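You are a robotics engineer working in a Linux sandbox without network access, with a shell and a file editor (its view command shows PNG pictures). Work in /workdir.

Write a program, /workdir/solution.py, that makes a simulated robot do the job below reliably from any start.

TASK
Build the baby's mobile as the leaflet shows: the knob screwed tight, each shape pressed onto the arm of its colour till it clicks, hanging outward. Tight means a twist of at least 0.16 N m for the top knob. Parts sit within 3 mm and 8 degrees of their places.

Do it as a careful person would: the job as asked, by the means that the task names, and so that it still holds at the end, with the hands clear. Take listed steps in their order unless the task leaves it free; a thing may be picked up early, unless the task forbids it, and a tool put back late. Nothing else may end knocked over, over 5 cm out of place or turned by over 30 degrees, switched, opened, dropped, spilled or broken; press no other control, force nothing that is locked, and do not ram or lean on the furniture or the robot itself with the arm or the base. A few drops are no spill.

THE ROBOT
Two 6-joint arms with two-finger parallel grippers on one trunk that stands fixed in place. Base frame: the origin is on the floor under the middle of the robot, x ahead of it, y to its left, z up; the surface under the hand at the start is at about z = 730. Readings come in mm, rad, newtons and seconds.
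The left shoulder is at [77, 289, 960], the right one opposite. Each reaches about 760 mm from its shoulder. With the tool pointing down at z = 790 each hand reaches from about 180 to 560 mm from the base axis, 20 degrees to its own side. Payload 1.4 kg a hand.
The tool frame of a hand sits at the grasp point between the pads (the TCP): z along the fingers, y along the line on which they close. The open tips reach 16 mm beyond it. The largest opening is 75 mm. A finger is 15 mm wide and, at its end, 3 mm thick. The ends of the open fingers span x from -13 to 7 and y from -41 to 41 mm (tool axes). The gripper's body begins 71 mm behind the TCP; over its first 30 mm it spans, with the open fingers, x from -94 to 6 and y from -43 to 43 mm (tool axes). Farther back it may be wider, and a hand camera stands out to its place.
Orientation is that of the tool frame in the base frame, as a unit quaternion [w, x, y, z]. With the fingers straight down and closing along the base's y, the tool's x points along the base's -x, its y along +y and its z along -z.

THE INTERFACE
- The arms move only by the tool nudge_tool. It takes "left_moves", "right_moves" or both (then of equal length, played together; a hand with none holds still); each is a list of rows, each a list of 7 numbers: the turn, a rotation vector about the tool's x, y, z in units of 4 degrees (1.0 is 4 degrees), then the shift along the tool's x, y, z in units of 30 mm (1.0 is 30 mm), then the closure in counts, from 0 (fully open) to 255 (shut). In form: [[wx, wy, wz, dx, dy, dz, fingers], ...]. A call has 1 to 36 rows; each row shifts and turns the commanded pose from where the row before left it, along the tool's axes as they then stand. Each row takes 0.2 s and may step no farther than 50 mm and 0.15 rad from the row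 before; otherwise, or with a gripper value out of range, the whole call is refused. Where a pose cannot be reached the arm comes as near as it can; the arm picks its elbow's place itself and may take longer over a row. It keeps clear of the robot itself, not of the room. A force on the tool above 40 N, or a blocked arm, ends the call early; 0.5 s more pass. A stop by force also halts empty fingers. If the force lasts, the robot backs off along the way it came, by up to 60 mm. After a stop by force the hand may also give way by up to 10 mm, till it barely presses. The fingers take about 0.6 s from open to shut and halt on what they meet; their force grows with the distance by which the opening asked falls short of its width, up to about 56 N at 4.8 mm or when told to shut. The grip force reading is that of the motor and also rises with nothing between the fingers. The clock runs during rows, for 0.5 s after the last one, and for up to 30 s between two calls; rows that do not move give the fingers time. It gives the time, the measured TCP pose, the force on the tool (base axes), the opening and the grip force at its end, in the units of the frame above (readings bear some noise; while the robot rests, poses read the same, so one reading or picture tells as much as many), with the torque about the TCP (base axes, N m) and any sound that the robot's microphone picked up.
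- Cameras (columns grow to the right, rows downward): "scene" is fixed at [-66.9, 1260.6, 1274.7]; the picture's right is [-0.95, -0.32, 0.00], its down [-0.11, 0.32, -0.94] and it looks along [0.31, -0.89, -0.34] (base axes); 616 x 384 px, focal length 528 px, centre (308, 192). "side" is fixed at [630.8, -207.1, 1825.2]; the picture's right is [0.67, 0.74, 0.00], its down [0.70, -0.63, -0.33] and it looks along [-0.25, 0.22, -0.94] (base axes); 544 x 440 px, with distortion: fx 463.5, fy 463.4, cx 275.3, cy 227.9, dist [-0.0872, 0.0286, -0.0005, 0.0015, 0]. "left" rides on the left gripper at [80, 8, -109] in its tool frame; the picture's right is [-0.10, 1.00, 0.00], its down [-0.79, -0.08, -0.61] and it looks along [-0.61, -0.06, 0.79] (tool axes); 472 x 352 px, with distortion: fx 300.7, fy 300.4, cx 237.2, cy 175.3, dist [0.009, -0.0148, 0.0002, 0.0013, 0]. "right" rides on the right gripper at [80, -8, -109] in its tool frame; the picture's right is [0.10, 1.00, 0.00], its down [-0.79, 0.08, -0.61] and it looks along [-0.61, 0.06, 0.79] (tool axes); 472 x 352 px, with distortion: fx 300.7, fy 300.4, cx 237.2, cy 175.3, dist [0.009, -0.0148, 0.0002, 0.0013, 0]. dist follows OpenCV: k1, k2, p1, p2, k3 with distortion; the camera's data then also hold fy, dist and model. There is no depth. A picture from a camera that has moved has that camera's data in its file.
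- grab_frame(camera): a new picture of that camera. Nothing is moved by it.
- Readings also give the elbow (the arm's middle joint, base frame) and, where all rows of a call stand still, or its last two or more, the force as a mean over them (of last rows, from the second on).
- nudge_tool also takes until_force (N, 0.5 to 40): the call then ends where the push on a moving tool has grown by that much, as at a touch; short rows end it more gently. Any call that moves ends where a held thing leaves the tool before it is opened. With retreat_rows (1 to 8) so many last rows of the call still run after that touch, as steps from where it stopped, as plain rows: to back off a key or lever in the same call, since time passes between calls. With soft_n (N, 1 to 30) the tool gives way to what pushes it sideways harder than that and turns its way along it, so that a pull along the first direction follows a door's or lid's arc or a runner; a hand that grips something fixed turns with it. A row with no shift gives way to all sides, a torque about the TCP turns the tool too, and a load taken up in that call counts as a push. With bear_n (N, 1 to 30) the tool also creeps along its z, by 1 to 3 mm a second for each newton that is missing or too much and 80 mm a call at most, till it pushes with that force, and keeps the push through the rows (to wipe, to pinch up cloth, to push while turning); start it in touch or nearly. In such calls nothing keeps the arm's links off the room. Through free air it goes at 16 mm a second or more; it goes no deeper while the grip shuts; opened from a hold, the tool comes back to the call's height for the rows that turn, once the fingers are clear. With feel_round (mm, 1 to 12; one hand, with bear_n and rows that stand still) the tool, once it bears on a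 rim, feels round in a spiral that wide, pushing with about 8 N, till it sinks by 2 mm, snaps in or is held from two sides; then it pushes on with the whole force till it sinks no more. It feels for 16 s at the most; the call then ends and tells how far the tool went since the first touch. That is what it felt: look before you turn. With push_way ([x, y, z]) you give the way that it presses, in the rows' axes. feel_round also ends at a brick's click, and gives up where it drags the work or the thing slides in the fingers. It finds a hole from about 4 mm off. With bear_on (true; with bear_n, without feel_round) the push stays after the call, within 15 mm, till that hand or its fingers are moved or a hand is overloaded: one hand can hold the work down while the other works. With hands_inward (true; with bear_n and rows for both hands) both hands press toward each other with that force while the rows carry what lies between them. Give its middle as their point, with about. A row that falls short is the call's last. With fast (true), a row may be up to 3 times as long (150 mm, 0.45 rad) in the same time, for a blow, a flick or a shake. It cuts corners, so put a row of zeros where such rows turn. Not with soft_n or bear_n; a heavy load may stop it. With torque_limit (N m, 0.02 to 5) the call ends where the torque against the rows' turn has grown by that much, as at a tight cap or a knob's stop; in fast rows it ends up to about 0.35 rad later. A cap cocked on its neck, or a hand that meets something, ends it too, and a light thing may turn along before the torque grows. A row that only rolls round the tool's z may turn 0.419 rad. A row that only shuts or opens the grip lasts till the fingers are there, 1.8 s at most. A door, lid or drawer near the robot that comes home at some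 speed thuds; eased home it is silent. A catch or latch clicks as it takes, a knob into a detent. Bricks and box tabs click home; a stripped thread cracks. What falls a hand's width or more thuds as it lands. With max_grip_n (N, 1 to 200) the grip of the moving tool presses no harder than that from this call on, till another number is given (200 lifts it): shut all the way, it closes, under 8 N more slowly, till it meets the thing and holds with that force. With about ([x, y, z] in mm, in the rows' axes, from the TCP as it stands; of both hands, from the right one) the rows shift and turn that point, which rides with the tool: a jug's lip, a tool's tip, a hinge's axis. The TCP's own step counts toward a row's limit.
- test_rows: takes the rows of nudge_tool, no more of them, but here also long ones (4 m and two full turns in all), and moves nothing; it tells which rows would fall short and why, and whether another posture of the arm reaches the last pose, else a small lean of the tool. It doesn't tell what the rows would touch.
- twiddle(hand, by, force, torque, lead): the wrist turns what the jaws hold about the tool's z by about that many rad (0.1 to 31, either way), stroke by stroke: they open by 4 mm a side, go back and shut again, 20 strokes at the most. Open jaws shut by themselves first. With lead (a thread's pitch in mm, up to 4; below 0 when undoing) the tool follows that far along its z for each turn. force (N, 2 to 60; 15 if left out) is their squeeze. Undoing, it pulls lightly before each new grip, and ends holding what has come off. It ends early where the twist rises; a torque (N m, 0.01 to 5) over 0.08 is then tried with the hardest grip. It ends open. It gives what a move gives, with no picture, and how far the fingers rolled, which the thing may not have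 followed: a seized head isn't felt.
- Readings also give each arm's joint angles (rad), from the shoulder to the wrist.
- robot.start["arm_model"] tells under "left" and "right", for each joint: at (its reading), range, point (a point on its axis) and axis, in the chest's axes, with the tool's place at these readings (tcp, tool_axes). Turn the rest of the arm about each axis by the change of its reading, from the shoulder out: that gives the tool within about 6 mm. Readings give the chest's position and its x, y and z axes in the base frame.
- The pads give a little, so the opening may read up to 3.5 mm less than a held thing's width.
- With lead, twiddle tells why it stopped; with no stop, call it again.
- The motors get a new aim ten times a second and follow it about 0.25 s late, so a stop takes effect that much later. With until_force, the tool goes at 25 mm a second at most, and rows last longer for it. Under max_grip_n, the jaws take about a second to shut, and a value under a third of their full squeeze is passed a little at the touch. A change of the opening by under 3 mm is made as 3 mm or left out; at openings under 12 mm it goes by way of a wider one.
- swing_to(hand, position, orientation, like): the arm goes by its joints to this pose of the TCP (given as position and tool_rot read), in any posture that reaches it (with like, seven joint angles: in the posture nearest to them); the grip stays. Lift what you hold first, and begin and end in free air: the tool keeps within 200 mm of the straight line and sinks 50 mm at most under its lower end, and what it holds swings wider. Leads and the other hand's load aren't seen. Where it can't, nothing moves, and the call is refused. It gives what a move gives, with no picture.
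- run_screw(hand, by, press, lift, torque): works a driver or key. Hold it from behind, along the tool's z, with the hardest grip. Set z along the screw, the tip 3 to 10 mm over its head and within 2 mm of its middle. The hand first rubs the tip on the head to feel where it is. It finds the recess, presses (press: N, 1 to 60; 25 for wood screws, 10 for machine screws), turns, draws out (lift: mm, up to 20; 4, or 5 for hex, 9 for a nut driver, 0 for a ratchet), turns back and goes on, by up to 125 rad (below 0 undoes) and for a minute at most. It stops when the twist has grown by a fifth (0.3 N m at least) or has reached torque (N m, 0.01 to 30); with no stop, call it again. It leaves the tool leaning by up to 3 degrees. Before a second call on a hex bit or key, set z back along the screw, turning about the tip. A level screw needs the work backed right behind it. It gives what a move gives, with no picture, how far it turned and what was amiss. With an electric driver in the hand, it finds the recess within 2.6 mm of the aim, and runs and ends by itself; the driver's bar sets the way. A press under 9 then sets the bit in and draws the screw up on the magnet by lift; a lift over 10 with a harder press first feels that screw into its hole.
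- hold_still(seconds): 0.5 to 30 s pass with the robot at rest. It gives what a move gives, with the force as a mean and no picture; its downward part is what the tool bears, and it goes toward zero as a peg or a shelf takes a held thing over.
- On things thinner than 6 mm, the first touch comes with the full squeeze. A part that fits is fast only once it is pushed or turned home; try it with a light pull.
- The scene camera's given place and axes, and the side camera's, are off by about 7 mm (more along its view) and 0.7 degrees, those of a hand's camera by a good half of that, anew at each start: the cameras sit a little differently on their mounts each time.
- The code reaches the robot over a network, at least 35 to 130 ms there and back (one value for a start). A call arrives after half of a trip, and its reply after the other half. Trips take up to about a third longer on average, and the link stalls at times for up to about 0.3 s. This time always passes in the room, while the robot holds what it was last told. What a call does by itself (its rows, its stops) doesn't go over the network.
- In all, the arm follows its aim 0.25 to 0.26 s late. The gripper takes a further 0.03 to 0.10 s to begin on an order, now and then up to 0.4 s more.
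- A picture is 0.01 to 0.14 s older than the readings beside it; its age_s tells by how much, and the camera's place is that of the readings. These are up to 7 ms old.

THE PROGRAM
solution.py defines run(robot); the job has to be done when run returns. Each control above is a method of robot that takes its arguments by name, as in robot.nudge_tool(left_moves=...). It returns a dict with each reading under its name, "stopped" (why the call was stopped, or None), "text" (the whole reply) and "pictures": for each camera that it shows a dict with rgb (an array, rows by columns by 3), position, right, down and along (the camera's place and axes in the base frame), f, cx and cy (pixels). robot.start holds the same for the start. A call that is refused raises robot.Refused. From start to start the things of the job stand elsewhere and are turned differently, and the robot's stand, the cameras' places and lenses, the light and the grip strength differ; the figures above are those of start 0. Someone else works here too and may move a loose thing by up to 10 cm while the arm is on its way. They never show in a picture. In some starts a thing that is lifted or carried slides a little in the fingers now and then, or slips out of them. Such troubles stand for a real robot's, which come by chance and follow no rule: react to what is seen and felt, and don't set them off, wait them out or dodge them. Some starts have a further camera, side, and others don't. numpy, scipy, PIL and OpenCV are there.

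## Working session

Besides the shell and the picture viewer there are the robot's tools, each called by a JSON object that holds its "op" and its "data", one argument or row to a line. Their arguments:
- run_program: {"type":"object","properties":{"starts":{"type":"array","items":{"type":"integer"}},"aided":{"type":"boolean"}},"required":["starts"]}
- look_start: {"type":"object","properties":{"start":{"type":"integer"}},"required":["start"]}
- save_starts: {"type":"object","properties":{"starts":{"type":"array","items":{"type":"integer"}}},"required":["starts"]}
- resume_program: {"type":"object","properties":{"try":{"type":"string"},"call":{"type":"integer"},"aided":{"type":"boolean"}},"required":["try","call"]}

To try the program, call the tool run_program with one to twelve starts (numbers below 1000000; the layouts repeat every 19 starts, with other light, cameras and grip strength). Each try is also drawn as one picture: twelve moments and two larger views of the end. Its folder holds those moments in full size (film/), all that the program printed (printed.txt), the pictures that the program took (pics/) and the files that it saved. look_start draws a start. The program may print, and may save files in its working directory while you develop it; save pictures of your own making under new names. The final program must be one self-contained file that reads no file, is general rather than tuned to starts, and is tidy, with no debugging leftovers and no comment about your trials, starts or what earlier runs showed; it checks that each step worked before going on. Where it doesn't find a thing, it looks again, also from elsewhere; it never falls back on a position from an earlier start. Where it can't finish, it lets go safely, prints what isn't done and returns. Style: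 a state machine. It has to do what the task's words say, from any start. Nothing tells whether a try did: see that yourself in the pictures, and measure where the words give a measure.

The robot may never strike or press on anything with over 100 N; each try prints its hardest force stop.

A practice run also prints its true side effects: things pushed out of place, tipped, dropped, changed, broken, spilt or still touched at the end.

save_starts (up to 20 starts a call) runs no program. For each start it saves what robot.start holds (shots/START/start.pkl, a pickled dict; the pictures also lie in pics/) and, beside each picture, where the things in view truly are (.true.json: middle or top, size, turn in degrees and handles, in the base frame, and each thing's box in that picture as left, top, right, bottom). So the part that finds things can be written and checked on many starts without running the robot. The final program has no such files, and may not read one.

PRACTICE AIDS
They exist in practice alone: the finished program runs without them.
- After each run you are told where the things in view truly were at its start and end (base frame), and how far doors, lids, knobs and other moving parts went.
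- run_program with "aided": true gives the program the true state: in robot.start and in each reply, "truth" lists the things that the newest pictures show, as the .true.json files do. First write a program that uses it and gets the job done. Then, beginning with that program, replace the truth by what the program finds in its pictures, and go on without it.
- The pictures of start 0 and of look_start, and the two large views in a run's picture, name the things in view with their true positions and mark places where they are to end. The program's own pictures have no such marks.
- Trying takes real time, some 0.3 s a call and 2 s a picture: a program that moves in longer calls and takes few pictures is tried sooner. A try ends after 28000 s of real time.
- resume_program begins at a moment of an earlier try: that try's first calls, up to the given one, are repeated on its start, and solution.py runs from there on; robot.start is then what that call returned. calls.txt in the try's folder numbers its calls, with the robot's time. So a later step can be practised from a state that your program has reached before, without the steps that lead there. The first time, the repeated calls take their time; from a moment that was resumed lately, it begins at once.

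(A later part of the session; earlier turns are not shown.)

View /workdir/v/a.png

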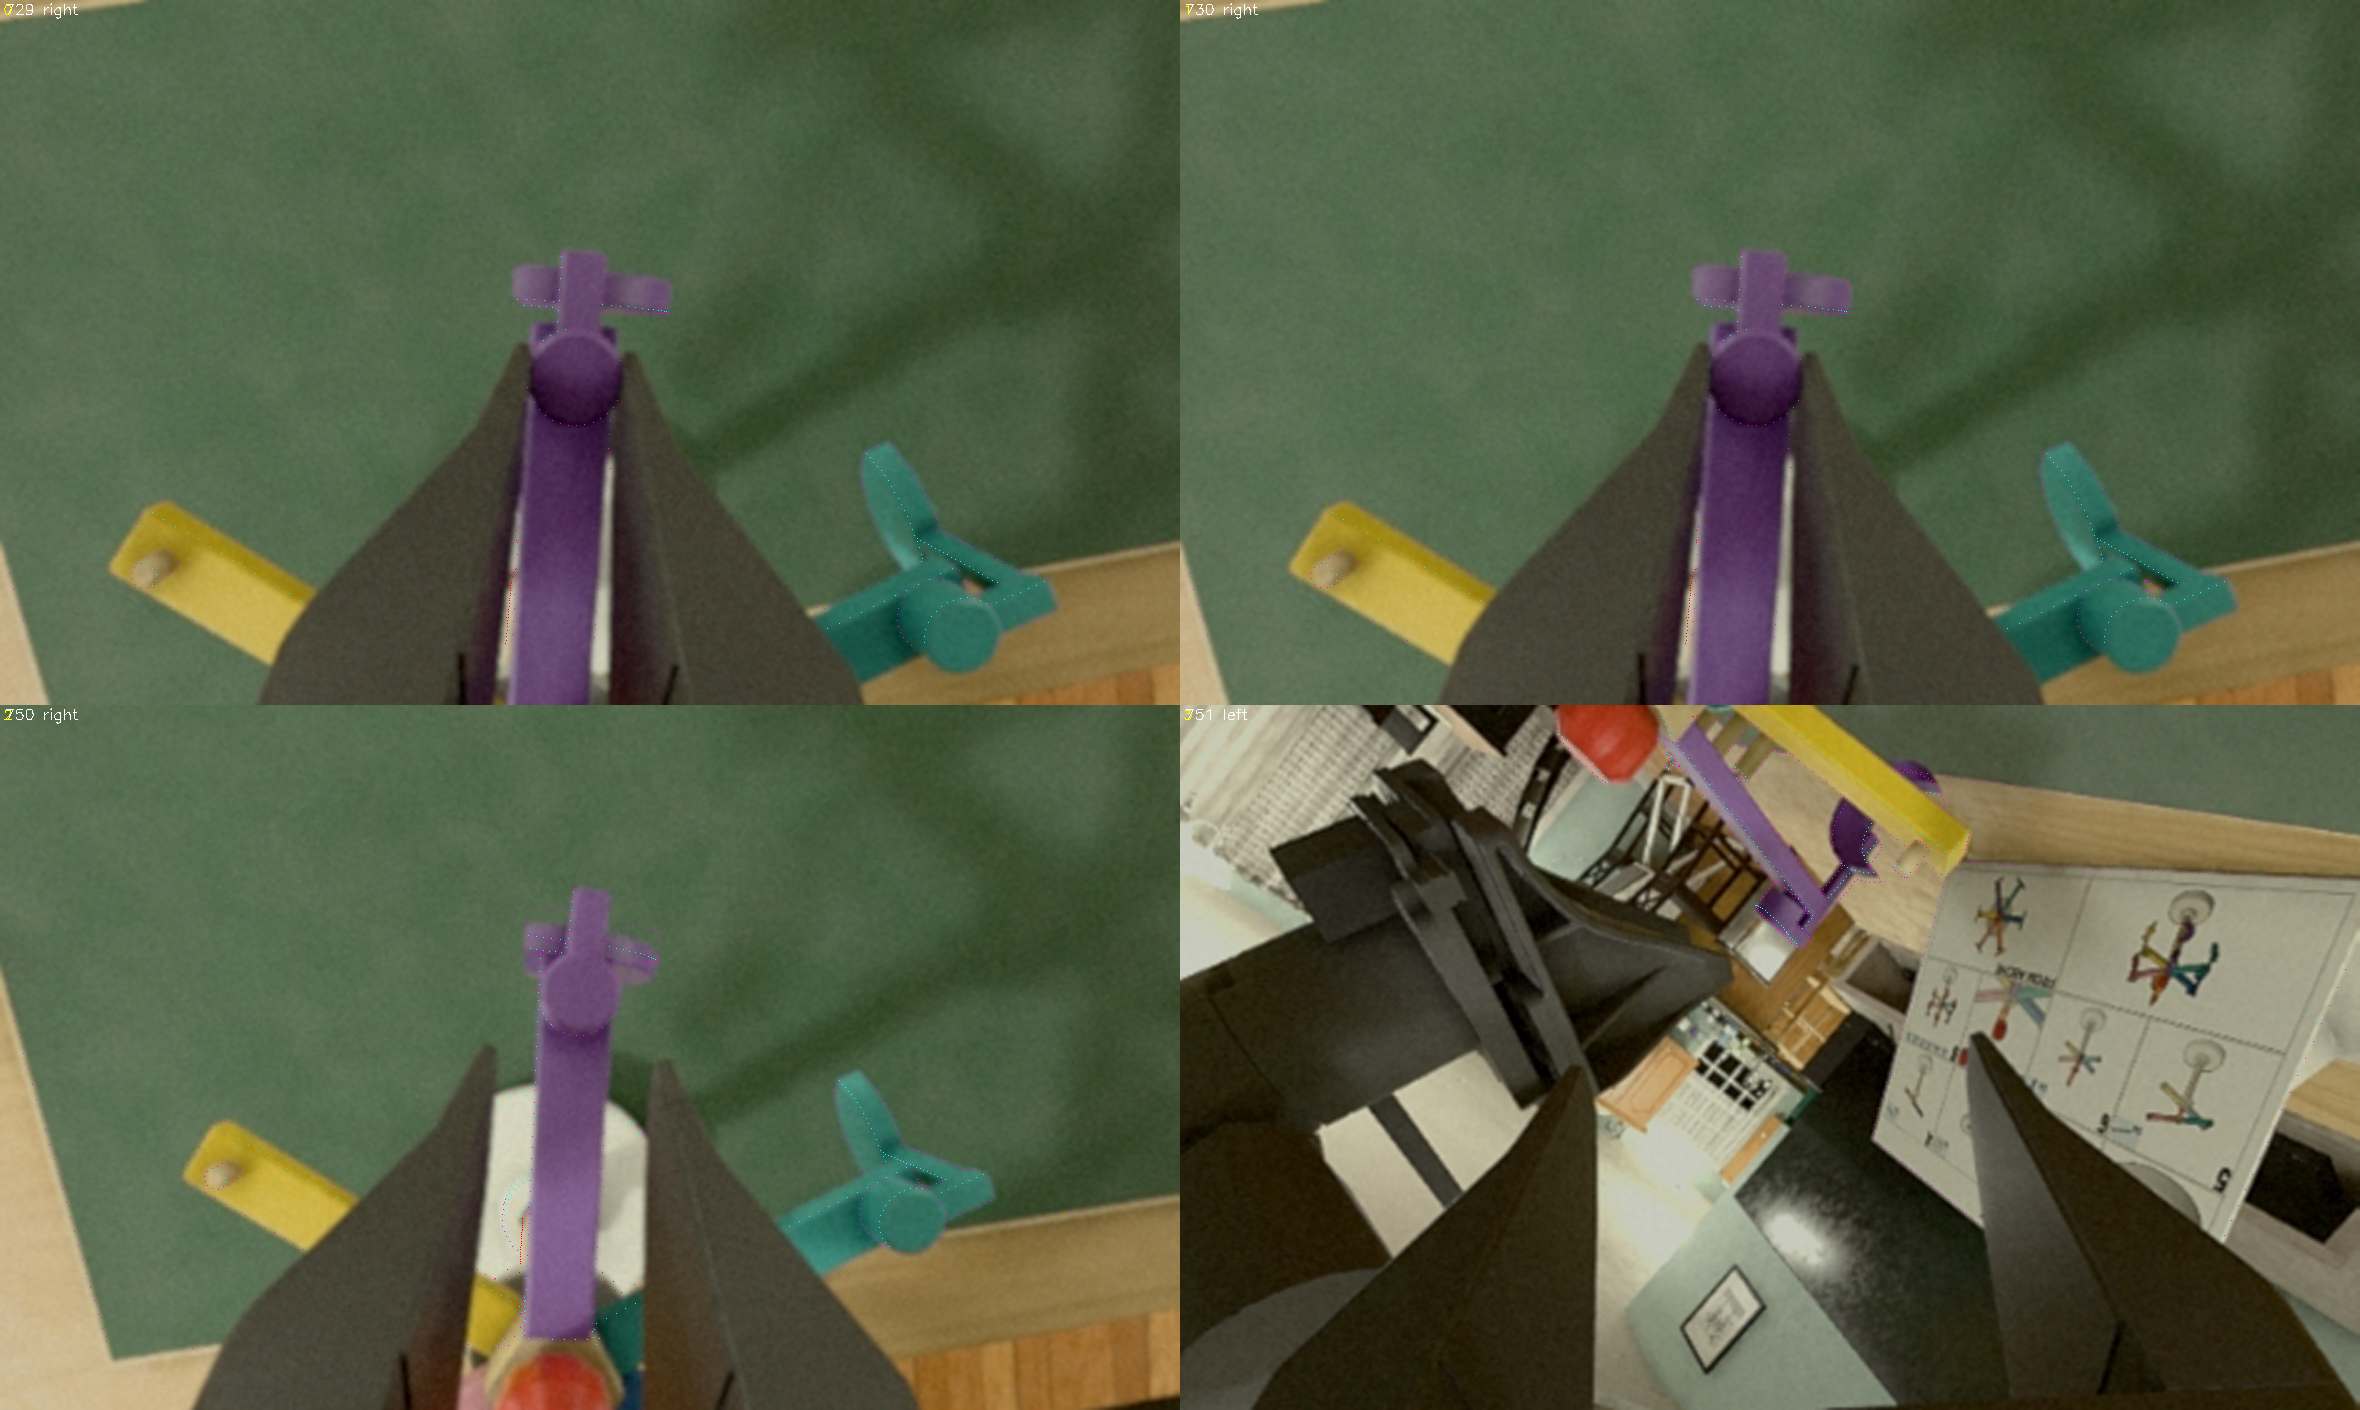

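```bash
cd /workdir && cat > /tmp/t.py <<'EOF'
import re
rows={}
for d in sorted(glob.glob('runs/0[3-5]*_start*')):
    st=int(d.split('start')[1])
    if st in rows: continue
    try: calls=pickle.load(open(d+'/calls.pkl','rb'))
    except Exception: continue
    if not calls or calls[0][0]!=1: continue
    T={}
    for c in calls[:40]:
        for t in c[3].get('truth') or []: T.setdefault(t['name'],t)
    if T: rows[st]=T
print(len(rows))
for n in PARTS:
    ds=sorted(((round(min(norm((np.array(T[TRUE[n]]['centre'])-s)[:2]) for s in SHOULDERS.values())),st,st%19) for st,T in rows.items() if TRUE[n] in T),reverse=True)
    print(n,ds[:6])
print([(st,[round(x) for x in T[TRUE['disc']]['centre']]) for st,T in rows.items() if st%19==15])
EOF
dev/r.sh /tmp/t.py; grep -h "press " runs/055_start122/log.txt | grep True | cut -c1-100; grep -l "hasn't gone home" runs/0[45]*/log.txt
```

```text
80
foot [(555, 121, 7), (555, 64, 7), (555, 45, 7), (555, 7, 7), (538, 114, 0), (538, 57, 0)]
mast [(397, 121, 7), (397, 64, 7), (397, 45, 7), (397, 7, 7), (395, 113, 18), (395, 75, 18)]
disc [(681, 110, 15), (681, 72, 15), (681, 34, 15), (681, 15, 15), (633, 113, 18), (633, 75, 18)]
yellow/blue arm [(569, 112, 17), (569, 74, 17), (569, 36, 17), (569, 17, 17), (530, 118, 4), (530, 61, 4)]
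pink/teal arm [(326, 114, 0), (326, 57, 0), (326, 38, 0), (326, 0, 0), (324, 122, 8), (324, 103, 8)]
orange/purple arm [(399, 113, 18), (399, 75, 18), (399, 56, 18), (399, 37, 18), (399, 18, 18), (383, 122, 8)]
knob [(586, 115, 1), (586, 77, 1), (586, 58, 1), (586, 39, 1), (586, 1, 1), (573, 116, 2)]
cloud [(384, 122, 8), (384, 103, 8), (384, 65, 8), (383, 8, 8), (369, 18, 18), (368, 113, 18)]
fish [(499, 18, 18), (498, 113, 18), (498, 75, 18), (498, 56, 18), (498, 37, 18), (495, 122, 8)]
moon [(599, 113, 18), (599, 75, 18), (599, 56, 18), (599, 37, 18), (599, 18, 18), (551, 121, 7)]
star [(617, 113, 18), (617, 75, 18), (617, 56, 18), (617, 37, 18), (617, 18, 18), (564, 68, 11)]
heart [(386, 116, 2), (386, 59, 2), (386, 2, 2), (375, 101, 6), (375, 63, 6), (374, 120, 6)]
sun [(373, 67, 10), (373, 48, 10), (373, 10, 10), (363, 121, 7), (363, 64, 7), (363, 45, 7)]
[(34, [738, 360, 734]), (15, [738, 360, 734]), (72, [738, 360, 734]), (110, [738, 360, 734])]
[522 955s] press 12 True [ 1.08  5.29 -2.49  1.45 -0.62  1.55] [ 0.12 -1.3  11.31] ('foot', [309, 58
[593 1094s] press 22 True [ 1.28  2.91 -3.24  0.21 -0.82  2.36] [ 3.44  3.86 18.3 ] ('foot', [308, 5
[639 1173s] press 28 True [  3.48   3.55 -10.52   1.04   0.83   2.64] [ 1.28  0.59 18.62] ('foot', [
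[841 1574s] press 8 True [-0.01 -0.13  0.1  -0.08  0.03 -0.34] [-1.85  0.68  6.46] ('foot', [310, 59
[913 1698s] press 22 True [ 0.23  0.12 -5.05 -1.06 -0.15 -0.14] [ 6.18  2.09 20.36] ('foot', [310, 5
runs/045_start15/log.txt
runs/045_start49/log.txt
runs/048_start103/log.txt
runs/048_start107/log.txt
runs/048_start109/log.txt
runs/048_start111/log.txt
```

```bash
cd /workdir; ls; ls src; wc -l src/*; ls runs | tail -20
```

```text
crops.py
dev
ff
kin.py
lg
mk.py
mkfinal.py
mont.py
pics
plot.py
runs
shots
solution.py
src
src_043
src_045
src_046
src_047
src_048
src_055
start0
tr.py
v
a_head.py
b_kin.py
c_mesh.py
d_est.py
e_vis.py
f_plan.py
g_move.py
h_look.py
i_job.py
   103 src/a_head.py
    80 src/b_kin.py
   234 src/c_mesh.py
   209 src/d_est.py
   593 src/e_vis.py
   577 src/f_plan.py
   277 src/g_move.py
    55 src/h_look.py
   697 src/i_job.py
  2825 total
048_start113
048_start85
049_start109
050_start109
051_start109
052_start109
053_start109
054_start109
055_start110
055_start111
055_start114
055_start115
055_start116
055_start117
055_start118
055_start119
055_start120
055_start121
055_start122
055_start123
```

```bash
cd /workdir; cat src/f_plan.py
```

```text
# ---------------------------------------------------------------------------------------------------------------------
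# Keeping clear

STAND = np.array([-300.0, -460.0, 790.0]), np.array([165.0, 460.0, 858.0])
LEVERS = np.array([700, 700, 520, 320, 260, 170])  # how far a joint may move any point of the arm, for each rad
POLE = np.array([(-44.0, 0.0, z) for z in range(880, 1300, 45)]), np.full(10, 46.0)
FAR, HEAP_RADIUS, SHOULDER_RADIUS = 60.0, 110.0, 62.0
BODY_MARGIN, BODY_HEADROOM = 8.0, 7.0  # how much farther than the fingers the gripper's body stays from things and ground


class Pieces:
    """A union of convex pieces, each given by its corners."""

    def __init__(self, pieces):
        planes = [np.unique(ConvexHull(corners).equations.round(3), axis=0) for corners in pieces]
        self.corners, self.planes = np.concatenate(pieces), np.concatenate(planes)
        self.starts = np.cumsum([0] + [len(each) for each in planes[:-1]])

    def distance(self, points):
        return np.maximum.reduceat(self.planes[:, :3] @ points.T + self.planes[:, 3:], self.starts).min(0)


def build_gripper():
    sections = finger_sections(0, 1)
    sections[-1][:, 2] = FINGER_REACH
    root = np.concatenate([sections[0], sections[0] - (0, 0, 14), sections[1]])
    finger = Pieces([np.concatenate(sections[2:]), np.concatenate(sections[1:3]) - (3, 0, 0), root])
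    camera = put(frame((66, 0, -114), LEFT * 38 * DEGREE), box(-13, 13, -19, 19, -13, 13))
    body = [box(-95, 7, -44, 44, -109, -70), put(shift(-44), cylinder(31, -200, -90, 8)), camera,
            box(-20, 66, -12, 12, -126, -110)]
    return finger, Pieces([solid[0] for solid in body])


FINGER_PIECES, BODY_PIECES = build_gripper()


def finger_distance(points, opening):
    """How far points of the tool frame are from the fingers."""
    return FINGER_PIECES.distance(np.column_stack([points[:, 0], np.abs(points[:, 1]) - opening / 2, points[:, 2]]))


def gripper_distance(points, opening):
    return np.minimum(finger_distance(points, opening), BODY_PIECES.distance(points) - BODY_MARGIN)


def gripper_corners(opening):
    finger = FINGER_PIECES.corners + (0, opening / 2, 0)
    return np.concatenate([finger, finger * (1, -1, 1), BODY_PIECES.corners])


GRIPPER_BALLS = np.array([(0, 18, 8, 22), (0, -18, 8, 22), (-15, 0, -35, 40), (-44, 0, -85, 62), (-44, 0, -165, 52),
                          (66, 0, -114, 34)], float)
CAMERA_BALL = np.array([70.0, 0, -116, 42])  # the robot keeps this much room between its camera and itself


def link_balls(points, axes, sign):
    """Centres of balls that cover an arm from its shoulder to its wrist, and their radii."""
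    lines = [np.linspace(points[k], points[k + 1], count, endpoint=False) for k, count in ((1, 5), (2, 6), (3, 2))]
    centres = np.vstack(lines + [points[4], points[4] + 55 * sign * axes[4]])
    return centres, np.array([55.0] * 9 + [48.0] * 2 + [42.0] * 4)


def arms_gap(world, joints):
    """Roughly how far the two arms are apart, each at the readings given for its side."""
    balls = []
    for side, sign in SIDES.items():
        points, axes, tool = world.chain(side, joints[side])
        links = np.column_stack(link_balls(points, axes, sign))
        balls.append(np.vstack([links, np.column_stack([carried(tool, GRIPPER_BALLS[:, :3]), GRIPPER_BALLS[:, 3]])]))
    return (norm(balls[0][:, None, :3] - balls[1][:, :3], axis=2) - balls[0][:, 3:] - balls[1][:, 3]).min()


class Obstacles:
    """All that one arm has to keep clear of, with what it holds; poses may put things elsewhere, or nowhere."""

    def __init__(self, world, side, poses=None, other_arm=True):
        self.world, self.side = world, side
        poses = {name: world.pose(name) for name in world.things()} | (poses or {})
        clouds, balls = [np.zeros((1, 3))], [POLE]
        for centre in world.clutter:
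            room = [norm(world.middle(name) - centre) - 75 for name in PARTS if world.loose(name)]
            balls.append((centre[None], [min(room + [HEAP_RADIUS])]))
        for name, pose in poses.items():
            holder = world.parent[world.root(name)] if name in world else None
            if pose is not None and holder != side and (other_arm or holder is None):
                shell = MODELS[name].shell
                clouds.append(carried(pose, shell[shell[:, 2] > 1] if name == "board" else shell))
        held = [carried(world.relative(side, name), MODELS[name].shell[::len(MODELS[name].shell) // 250 + 1])
                for name in world.things() if world.parent[world.root(name)] == side]
        self.load = np.concatenate(held) if held else None
        if other_arm:
            other = OTHER[side]
            points, axes, tool = world.chain(other, world.joints[other])
            clouds.append(carried(tool, gripper_model(round(world.opening[other])).shell))
            balls += [link_balls(points, axes, SIDES[other]),
                      (carried(tool, np.array([(66.0, 0, -114), (20, 0, -118), (-82, 0, -100)])), np.array([24.0, 20, 25]))]
        self.points = np.concatenate(clouds)
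        self.tree = cKDTree(self.points)
        self.centres, self.radii = (np.concatenate(column) for column in zip(*balls))

    def off_ground(self, points):
        return points[:, 2] - self.world.ground(points)

    def off_fixed(self, points):
        """Distance from the robot's stand, from clutter and from the other arm's links."""
        stand = norm(np.maximum(np.maximum(STAND[0] - points, points - STAND[1]), 0), axis=1)
        return np.minimum(stand, (norm(points[:, None] - self.centres, axis=2) - self.radii).min(1))

    def roomy(self, tools):
        """A quick and rough test of many poses of the tool: whether the gripper may be clear there."""
        centres = (GRIPPER_BALLS[:, :3] @ tools[:, :3, :3].transpose(0, 2, 1) + tools[:, None, :3, 3]).reshape(-1, 3)
        room = np.minimum(self.tree.query(centres, distance_upper_bound=70)[0], self.off_ground(centres))
        return (np.minimum(room, self.off_fixed(centres)).reshape(-1, len(GRIPPER_BALLS)) > GRIPPER_BALLS[:, 3]).all(1)

    def gaps(self, joints, opening, tool=None):
        """The least gaps of the gripper to the ground, of the gripper to things, of the rest of the arm and of its load."""
        points, axes, at_joints = self.world.chain(self.side, joints)
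        tool = at_joints if tool is None else tool
        corners = carried(tool, gripper_corners(opening))
        near = carried(inverse(tool), self.points)
        near = near[(np.abs(near - (-8, 0, -92)) < np.array([92, 65, 108]) + FAR / 2 + BODY_MARGIN).all(1)]
        gripper = min(gripper_distance(near, opening).min(initial=FAR / 2),
                      (gripper_distance(carried(inverse(tool), self.centres), opening) - self.radii).min())
        centres, radii = link_balls(points, axes, SIDES[self.side])
        links = np.minimum(self.tree.query(centres, distance_upper_bound=120)[0], self.off_ground(centres))
        links = np.minimum(links, self.off_fixed(centres)) - radii
        shoulder = np.vstack([centres[:4], points[0] - 60 * UP])
        own = gripper_distance(carried(inverse(tool), shoulder), opening).min() - SHOULDER_RADIUS
        camera = self.off_fixed(carried(tool, CAMERA_BALL[None, :3]))[0] - CAMERA_BALL[3]
        rest, load = min(links[1:].min(), self.off_fixed(corners).min(), own, camera), FAR
        if self.load is not None:
            held = carried(tool, self.load)
            load = min(self.tree.query(held, distance_upper_bound=FAR)[0].min(), self.off_ground(held).min(),
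                       self.off_fixed(held).min(), norm(held[::5, None] - shoulder, axis=2).min() - SHOULDER_RADIUS)
        ground = min(self.off_ground(corners).min(), self.off_ground(carried(tool, BODY_PIECES.corners)).min() - BODY_HEADROOM)
        return np.array([ground, gripper, rest, load])

    def spare(self, joints, opening, margins):
        """By how much the gaps exceed these margins."""
        return (self.gaps(joints, opening) - margins).min() if leeway(joints) > -0.03 else -FAR

    def free(self, start, end, opening, margins):
        """Whether the joints can go straight from start to end."""
        length, done = LEVERS @ np.abs(end - start) + 1e-6, 0.0
        while done < length:
            spare = self.spare(start + (end - start) * done / length, opening, margins)
            if spare < 0:
                return False
            done += 1.6 * (spare + max(2.0, 0.7 * margins.min()))
        return True

    def route(self, start, end, opening, margin=14.0):
        """Waypoints in joint space from start to end, or None. Two trees grow toward each other, then get pruned."""
        margins = np.minimum(margin, np.minimum(self.gaps(start, opening), self.gaps(end, opening)) - 1)
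        if self.free(start, end, opening, margins):
            return [start, end]
        trees = [[[start]], [[end]]]
        for attempt in range(700):
            growing, other = trees[attempt % 2], trees[1 - attempt % 2]
            aim = start + (end - start) * RANDOM.uniform(-0.1, 1.1) + (0, -0.25, -0.1, 0.2, 0, 0)
            aim = np.clip(aim + RANDOM.normal(0, 0.15 + attempt % 260 / 400, 6), LOWEST + 0.05, HIGHEST - 0.05)
            branch = min(growing, key=lambda path: LEVERS @ np.abs(path[-1] - aim))
            for part in (1, 0.4, 0.15):
                tip = branch[-1] + part * (aim - branch[-1])
                if self.spare(tip, opening, margins) > 0 and self.free(tip, branch[-1], opening, margins):
                    growing.append(branch + [tip])
                    partner = min(other, key=lambda path: LEVERS @ np.abs(path[-1] - tip))
                    if self.free(tip, partner[-1], opening, margins):
                        path = growing[-1] + partner[::-1]
                        return self.pruned(path if attempt % 2 == 0 else path[::-1], opening, margins)
                    break
        return None

    def pruned(self, path, opening, margins):
        for _ in range(2):
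            fine = np.concatenate([np.linspace(a, b, 3, endpoint=False) for a, b in zip(path, path[1:])] + [path[-1:]])
            path, k = [fine[0]], 0
            while k < len(fine) - 1:
                k = next((j for j in range(len(fine) - 1, k + 1, -1) if self.free(fine[k], fine[j], opening, margins)), k + 1)
                path.append(fine[k])
            path = path[::-1]
        return path


# ---------------------------------------------------------------------------------------------------------------------
# Grasps

# A pinch is a frame with its y along the fingers' line. Only with a firm one can a part be put on its seat. Its skew
# tells how far the part lies toward the tip of one finger.
Pinch = namedtuple("Pinch", "pose width cost firm skew", defaults=(0.0, True, 0.0))
Grasps = namedtuple("Grasps", "tools widths points costs firm")
FINGER_PLAY = 5.0  # how far each finger stands off a thing before and after it is gripped
# Where on the pads the pinched point may lie (x and z in the tool frame), and a cost.
PAD_POINTS = [(0, 7, 0), (0, 10, 0.1), (0.5, 12.5, 0.2), (3, 9, 0.3), (3, 12.5, 0.4), (-2.5, 12.5, 0.4)]


def kind(name):
    return "arm" if name in ARMS else "shape" if name in SHAPES else name


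def plate_pinches(shape):
    """Pinches across a shape's plate whose width hardly changes if the fingers are a little off."""
    corners = np.array(plate_outline(shape))
    outline = np.linspace(corners, np.roll(corners, 1, 0), 20).reshape(-1, 2)
    outline = np.column_stack([np.full(len(outline), PLATE_X), outline])
    for azimuth in range(0, 360, 15):
        pose = frame(outline.mean(0)) @ spin(AHEAD, azimuth)
        _, along, aside = carried(inverse(pose), outline).T
        for offset in (0, -4, 4, -8, 8):
            bands = [along[np.abs(aside - offset - error) < 6.5] for error in (-2.5, 0, 2.5)]
            before, (low, high), after = np.array([(band.min(), band.max()) for band in bands])
            if np.abs(after - before).max() < 2.2:
                for tilt in (0, -12, 12):
                    middle = pose @ shift(0, (low + high) / 2, offset) @ spin(UP, tilt)
                    yield Pinch(middle, high - low + abs(tilt) / 30, 0.5 + abs(tilt) / 60, False, abs(tilt) * (high - low) / 115)
                break


def pinches_of(name):
    def level(point, azimuths, *rest):
        return [Pinch(frame(point) @ spin(UP, azimuth - 90), *rest) for azimuth in azimuths]

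    if name == "mast":
        return [pinch for z in (70, 95, 120, 145) for width, start, cost in ((20.1, 0, 0), (23.2, 30, 0.3))
                for pinch in level((0, 0, z), range(start, 360, 60), width, cost + abs(z - 95) / 80)]
    if name in ARMS:
        bar = [pinch for x in (34, -34, 60, -60, 85, -85)
               for pinch in level((x, 0, 6), (90, 270), 17.8, abs(x) / 85, abs(x) < 40)]
        return level((0, 0, 6), (60, 120, 240, 300), 32.4) + bar
    if name in SHAPES:
        cap = [pinch for turn in (0, -20, 20, -40, 40) for pinch in level((0, 0, 9), (90 + turn, 270 + turn), 18, abs(turn) / 60)]
        ends = [Pinch(shift(z=CAP_HEIGHT / 2) @ spin(AHEAD, turn), CAP_HEIGHT, 0.5, False) for turn in (-90, 90)]
        stem = [pinch for z in (0, -10, -20) for turn, width in ((0, 5.6), (-22, 7.6), (22, 7.6))
                for pinch in level((PLATE_X, 0, z), (90 + turn, 270 + turn), width, 0.5 + abs(turn) / 30, False)]
        return cap + ends + stem + list(plate_pinches(name))
    height, width = {"foot": (36, 44.4), "disc": (5.5, 52), "knob": (12, 29.2)}[name]
    return level((0, 0, height), range(0, 360, 15), width)


def off_bar(name, tool, width):
    """How far the fingers that hold a shape stay from the bar under its cap, which would take the push meant for it."""
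    edges = np.array([(x, y, 0) for x in range(-30, 11, 2) for y in (-9, 9)] + [(10, y, 0) for y in range(-8, 9, 2)])
    return finger_distance(carried(inverse(tool), edges), width - 3).min() if name in SHAPES else FAR


@lru_cache(maxsize=None)
def grasps_of(name):
    """The tool's poses in the part's frame at which only the pads touch it."""
    shell, found = MODELS[name].shell[::2], []
    for pinch in pinches_of(name):
        for pitch in range(0, 360, 10):
            for x, z, pad_cost in PAD_POINTS if pinch.firm else ((0, 10, 0), (0.5, 13, 0.15), (0.5, 15.5, 0.6)):
                tool = pinch.pose @ spin(LEFT, pitch) @ shift(-x, 0, pinch.skew - z)
                near = carried(inverse(tool), shell)
                if BODY_PIECES.distance(near[::3]).min() > 6 and all(
                        finger_distance(near, pinch.width + extra).min() > 0.3 for extra in (1.6, 2 * FINGER_PLAY)):
                    firm = pinch.firm and off_bar(name, tool, pinch.width) > 2.8
                    found.append((tool, pinch.width, pinch.pose[:3, 3], pinch.cost + pad_cost, firm))
    return Grasps(*(np.array(column) for column in zip(*found)))


def posture_cost(joints):
    """Grows as the joints near their limits; infinite beyond them."""
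< truncated lines 264-323 >
...              for name, shell in zip(names, shells)] + [np.zeros((1, 3))])
    return cKDTree(shells[:, :2]).query(points[..., :2], distance_upper_bound=300)[0]


def crowding(world, name, sites):
    """By how much a loose part is too near each site: for the foot to stand there, or for a hand to take the part."""
    reach = {"mast": 0, "disc": 110}.get(name, 175)
    distance = norm((sites - world.pose(name)[:3, 3])[..., :2], axis=-1)
    return np.maximum(FOOT_RADIUS + 14 - off_things(world, [name], sites), reach - distance)


def choose_site(world):
    """A place for the foot that both hands reach well, and from which few parts have to be cleared."""
    sites = FLOOR_PLAN[(FLOOR_PLAN[..., 0] >= 315) & (off_edge(world, FLOOR_PLAN) > FOOT_RADIUS - 10)]
    left, right = (norm((sites - shoulder)[:, :2], axis=1) for shoulder in SHOULDERS.values())
    cost = 1.5 * np.maximum(0, left - 355) + np.maximum(0, right - 420)
    cost += 3 * np.maximum(0, 175 - off_things(world, ["board"], sites))
    for name in PARTS[1:]:
        if name in world:
            too_near = crowding(world, name, sites)
            cost += 100 * (too_near > -4) + 0.3 * np.clip(too_near + 25, 0, 25)
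    return sites[cost.argmin()]


def resting_places(world, name, site, rests, count=200):
    """Some poses in which a part can be put down on the board, each with a cost that grows as it gets hemmed in."""
    others = [other for other in world.things() if world.root(other) != name]
    room = np.minimum(off_things(world, others, FLOOR_PLAN), 30 + 3 * (off_edge(world, FLOOR_PLAN) - 12))
    room = np.minimum(room, norm((FLOOR_PLAN - site)[..., :2], axis=-1) - (FOOT_RADIUS if name == "mast" else 140))
    spots = FLOOR_PLAN[::3, ::3][(room[::3, ::3] > 20) & (FLOOR_PLAN[::3, ::3, 0] > 230)]
    model, found = MODELS[name], []
    for rest in [rest for rest in rests if not lies_oddly(name, rest)] or rests:
        centre = carried(rest, model.mass_centre)
        change = 0.6 * (rest[2, :3] @ world.pose(name)[2, :3] < 0.9 and name != "mast")
        for yaw in range(0, 360, 20) if centre[2] < 25 or len(rests) == 1 else ():
            pose = spin(UP, yaw) @ shift(-centre[0], -centre[1]) @ rest
            cells = ((spots[:, None] + carried(pose, model.cloud[:60]) - FLOOR_PLAN[0, 0])[..., :2] / CELL).round().astype(int)
            least = room[cells[..., 0].clip(0, len(room) - 1), cells[..., 1].clip(0, room.shape[1] - 1)].min(1)
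            for k in np.flatnonzero(least > 13):
                cost = change + 14 / min(least[k], 60) + norm(spots[k, :2] - (350, 0)) / 900
                found.append((cost + RANDOM.uniform(0, 1.5), cost, spots[k], pose))
    return [(cost, Place(frame(spot) @ pose)) for _, cost, spot, pose in sorted(found, key=lambda entry: entry[0])[:count]]


# ---------------------------------------------------------------------------------------------------------------------
# Choosing a hand and a grasp

Transfer = namedtuple("Transfer", "side grasp width point firm goal cost")
BACK_OFF = 45.0  # how far along its fingers a hand comes in to a grasp, and leaves it
KNOB_BACK_OFF = BACK_OFF / 2
GRASP_GAPS = np.array([0.3, 1.5, 8, -FAR])
SWAYS = [spin(axis, degrees) for axis in (AHEAD, LEFT) for degrees in (-6, 6)]  # what the hand may have to follow
DETOUR_COST = 1.5
STROKE_STEP = 7.5  # degrees
PAD = np.array([-1.0, 0, 8])  # the middle of the pads in the tool frame


class Planner:
    """Plans how a part gets from where it is to one of some places. If it is held, its grasp is the only one.

    With squeeze, the hand passes that many mm nearer to other things than it usually does.
    """

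    def __init__(self, world, name, held_by=None, shunned=(), squeeze=0.0):
        self.world, self.name, self.start = world, name, Place(world.pose(name))
        self.grasps, self.sides, self.margins = grasps_of(name), list(SIDES), GRASP_GAPS - (0, squeeze, squeeze, 0)
        if held_by:
            tool = inverse(world.value[name])
            only = tool, held_by.width, held_by.point, 0.0, held_by.firm and off_bar(name, tool, held_by.width) > 0.7
            self.grasps = Grasps(*(np.array([entry]) for entry in only))
            self.start, self.sides, self.margins = None, [held_by.side], GRASP_GAPS - 1.5
        gone = dict.fromkeys([name] + world.children(name))
        self.obstacles = {side: Obstacles(world, side, gone, other_arm=False) for side in self.sides}
        self.extras = {side: self.grasps.costs + sum(self.likeness(earlier) for earlier in shunned if earlier.side == side)
                       for side in self.sides}
        self.known = {}

    def likeness(self, transfer):
        return np.exp(-(norm(self.grasps.tools[:, :3, :3] - transfer.grasp[:3, :3], axis=(1, 2)) / 0.6) ** 2)

    def costs(self, side, place):
        """For each grasp, how awkward it is at a place, by the arm's reach and the ground, till clear tells more."""
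        if place is None:
            return np.zeros(1)
        key = side, place.pose.tobytes()
            tools = place.pose @ self.grasps.tools
            lowest = (tools[:, 2, :3] @ gripper_corners(0).T).min(1) + tools[:, 2, 3]
            lowest -= np.abs(tools[:, 2, 1]) * (self.grasps.widths / 2 + FINGER_PLAY)
            above = lowest - self.world.ground(carried(place.pose, MODELS[self.name].cloud[:60])).max()
            cost = np.select([above > 1.6, above > 0.3, above > -10], [0, 0.2, 1], np.inf)
            cost += tilt_cost(self.name, tools, place.seat) + np.where(self.grasps.firm | (not place.seat), 0, np.inf)
            tools = tools[np.isfinite(cost)]
            ways = [tools, shift(z=place.rise + 5) @ tools, tools @ shift(z=-BACK_OFF)]
            if self.name == "knob" and place.seat:
                ways += [turned(tools, spin(UP, -degrees), place.pose[:3, 3]) for degrees in (45, 90)]
            cost[np.isfinite(cost)] += posture_cost(self.world.rough_joints(side, np.stack(ways))).max(0)
            self.known[key] = cost, set()
        return self.known[key][0]

    def clear(self, side, place, k):
        """Whether a grasp's cost is final. If not, it is raised as the hand is hemmed in there, on its way in or up."""
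        costs = self.costs(side, place)
        if place is None or k in self.known[side, place.pose.tobytes()][1]:
            return True
        self.known[side, place.pose.tobytes()][1].add(k)
        tool, opening = place.pose @ self.grasps.tools[k], self.grasps.widths[k] + 2 * FINGER_PLAY
        ways = [way for part in (1, 0.3, 0.65) for way in (tool @ shift(z=-part * BACK_OFF), shift(z=part * place.rise) @ tool)]
        least = FAR
        if place.seat and self.name in SHAPES and not self.can_press(side, tool, opening):
            costs[k] = np.inf
            return False
        for each in [tool] + ways:
            gaps = self.obstacles[side].gaps(self.world.rough_joints(side, each), opening, each) - self.margins
            if not gaps.min() >= 0:
                costs[k] = np.inf
                return False
            least = min(least, gaps[1], gaps[2])
        swayed = np.array([place.pose @ sway @ self.grasps.tools[k] for sway in SWAYS])
        cramped = leeway(self.world.rough_joints(side, np.stack([swayed, swayed @ shift(z=-BACK_OFF)]))).min() < 0
        costs[k] += max(0, 1 - least / 4) + 1.5 * cramped
        return least >= 4 and not cramped

    def can_press(self, side, tool, opening):
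        """Whether the robot accepts the command with which the tool presses down firmly at this pose."""
        joints = self.world.rough_joints(side, tool)
        joints = joints + self.world.give(side, joints, -20 * UP)
        return leeway(joints) > 0.03 and self.obstacles[side].gaps(joints, opening)[2] > self.margins[2] - 5

    def estimate(self, start, goals):
        """The best transfer as far as is known: its cost, hand, goal and grasp."""
        options = [(self.extras[side] + self.costs(side, start) + self.costs(side, goal), side, goal)
                   for side in self.sides for goal in goals]
        costs, side, goal = min(options, key=lambda option: option[0].min())
        return costs.min(), side, goal, costs.argmin()

    def transfer(self, start, goals, dearest=np.inf):
        while True:
            cost, side, goal, k = self.estimate(start, goals)
            if cost >= dearest:
                return None
            if self.clear(side, start, k) and self.clear(side, goal, k):
                tool, width, point, _, firm = (column[k] for column in self.grasps)
                return Transfer(side, tool, width, point, firm, goal, cost)

    def detour(self, rests, goals, dearest=np.inf):
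        """The transfer to the resting place from which the part goes on best, or, with no goals, to the best one."""
        def bound(cost, place):
            return cost + self.estimate(self.start, [place])[0] + (self.estimate(place, goals)[0] if goals else 0)

        queue = sorted(((bound(*rest), k) for k, rest in enumerate(rests)), reverse=True)
        best = None
        for _ in range(150):
            if not queue or queue[-1][0] >= dearest - 0.2:
                break
            k = queue.pop()[1]
            cost, place = rests[k]
            first = bound(cost, place) < dearest and self.transfer(self.start, [place], dearest - cost)
            second = first and goals and self.transfer(place, goals, dearest - cost - first.cost)
            if second or (first and not goals):
                dearest = cost + first.cost + (second.cost if second else 0)
                best = first._replace(cost=dearest)
        return best

    def as_held(self):
        """The pose in which a held part, turned as it is, has come down to the plane z = 0, or its fingers have."""
        pose, corners = self.world.pose(self.name), gripper_corners(self.grasps.widths[0] + 2 * FINGER_PLAY)
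        points = np.concatenate([MODELS[self.name].verts, carried(self.grasps.tools[0], corners)])
        return shift(z=1 - carried(pose, points)[:, 2].min()) @ pose

    def turn_over(self, site):
        """The next transfer of a knob that has fallen over: to where it can be set upright, or else laid on its side."""
        rests = [[rest for rest in MODELS[self.name].rests() if abs(rest[2, 2] - up) < 0.2] for up in (1, 0, -1)]
        right, sideways, inverted = (resting_places(self.world, self.name, site, some) for some in rests)
        return (self.detour(sideways, [place for _, place in right[:25]])
                or self.detour(inverted[:60], [place for _, place in sideways[:60]]))

    def plan(self, goals, site):
        """The next transfer on the way to one of the goals, or None. With no goals, the part is just put aside."""
        direct = self.transfer(self.start, goals) if goals else None
        if (goals and self.name == "foot") or (direct and (self.start is None or direct.cost < 4)):
            return direct
        rests = resting_places(self.world, self.name, site, MODELS[self.name].rests())
        if self.start is None:
            return self.detour(rests, []) or self.detour(resting_places(self.world, self.name, site, [self.as_held()]), [])
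        best = self.detour(rests, goals, direct.cost - DETOUR_COST if direct else np.inf) or direct
        return self.turn_over(site) if best is None and self.name == "knob" and self.start.pose[2, 2] < 0.9 else best


def moved_foot(world, pose):
    """The world as it would be with the foot, and all that is on it, at another pose."""
    trial = copy.copy(world)
    trial.value = world.value | {"foot": pose}
    return trial


def shut_in(world, name, site):
    """Whether no hand will get at a loose part once the mobile stands at the site, built up to that part."""
    trial = copy.deepcopy(world)
    trial.add("foot", None, frame(site), PLAY)
    for earlier in [part for part in PARTS[1:PARTS.index(name)] if part not in SHAPES]:
        seat = seats_of(trial, earlier)[0]
        trial.add(earlier, seat.parent, seat.pose, PLAY)
    planner = Planner(trial, name)
    return planner.transfer(planner.start, [None]) is None


def plan_shapes(world, names, shunned):
    """How far to turn the mobile first, and the shape and transfer that come next; None if there is no way.

    It is only ever turned clockwise, as the other way would undo its knob.
    """
    def plans(turn, names, dearest):
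        trial, found = moved_foot(world, world.pose("foot") @ spin(UP, -turn)), {}
        for name in names:
            planner, goals = Planner(trial, name, shunned=shunned[name]), goals_of(trial, name)
            found[name] = planner.transfer(planner.start, goals, dearest) if dearest else planner.plan(goals, site)
        return {name: plan for name, plan in found.items() if plan}

    site = world.pose("foot")[:3, 3]
    for some, dearest, step in [(names, 2.0, 20), (names, 3.5, 20)] + [([name], None, 60) for name in names]:
        options = [plans(0, some, dearest)]
        if not options[0]:
            options += [plans(turn, some, dearest) for turn in range(step, 360, step)]
        worth = np.array([sum(1 / (1 + plan.cost) for plan in option.values()) for option in options])
        # A turn that suits its neighbours too is safe from a few degrees of error.
        worth = np.where(worth > 0, 2 * worth + np.roll(worth, 1) + np.roll(worth, -1), 0)
        k = np.argmax(worth * np.linspace(1, 0.75, len(worth)))
        if options[k]:
            return step * k, *min(options[k].items(), key=lambda item: item[1].cost)
    return None


def stroke_from(world, side, axis, tool, degrees, back_off, least=0.04):
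    """The tool's poses as it turns clockwise about a frame's z, by these degrees or as far as the arm can follow.

    From each of them the hand can back off by some mm, and its joints keep the least leeway.
    """
    angles = STROKE_STEP * np.arange(round(degrees / STROKE_STEP) + 1)
    tools = axis @ np.array([spin(UP, -angle) for angle in angles]) @ inverse(axis) @ tool
    joints = world.rough_joints(side, np.stack([tools, tools @ shift(z=-back_off)]))
    smooth = np.abs(np.diff(joints[0], axis=0, prepend=joints[0, :1])).max(1) < 0.35
    return tools[np.cumprod((leeway(joints[0]) > least + 0.03) & (leeway(joints[1]) > least) & smooth) > 0]


def plan_stroke(world, centre, degrees):
    """The hand that gets farthest in a stroke about a frame's z, and its pose with the pads on the frame's origin."""
    options = []
    for side, lean, azimuth in product(SIDES, (0, 10, 20, 30), range(0, 360, 10)):
        tool = centre @ spin(UP, azimuth) @ spin(LEFT, 180 - lean) @ frame(-PAD)
        stroke = stroke_from(world, side, centre, tool, degrees, KNOB_BACK_OFF, 0.09)
        if len(stroke):
            room = leeway(world.rough_joints(side, stroke)).min(initial=0.5)
            options.append((len(stroke) - abs(lean - 15) / 20 + 4 * room, side, tool))
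    return max(options, key=lambda option: option[0])[1:] if options else (None, None)
```

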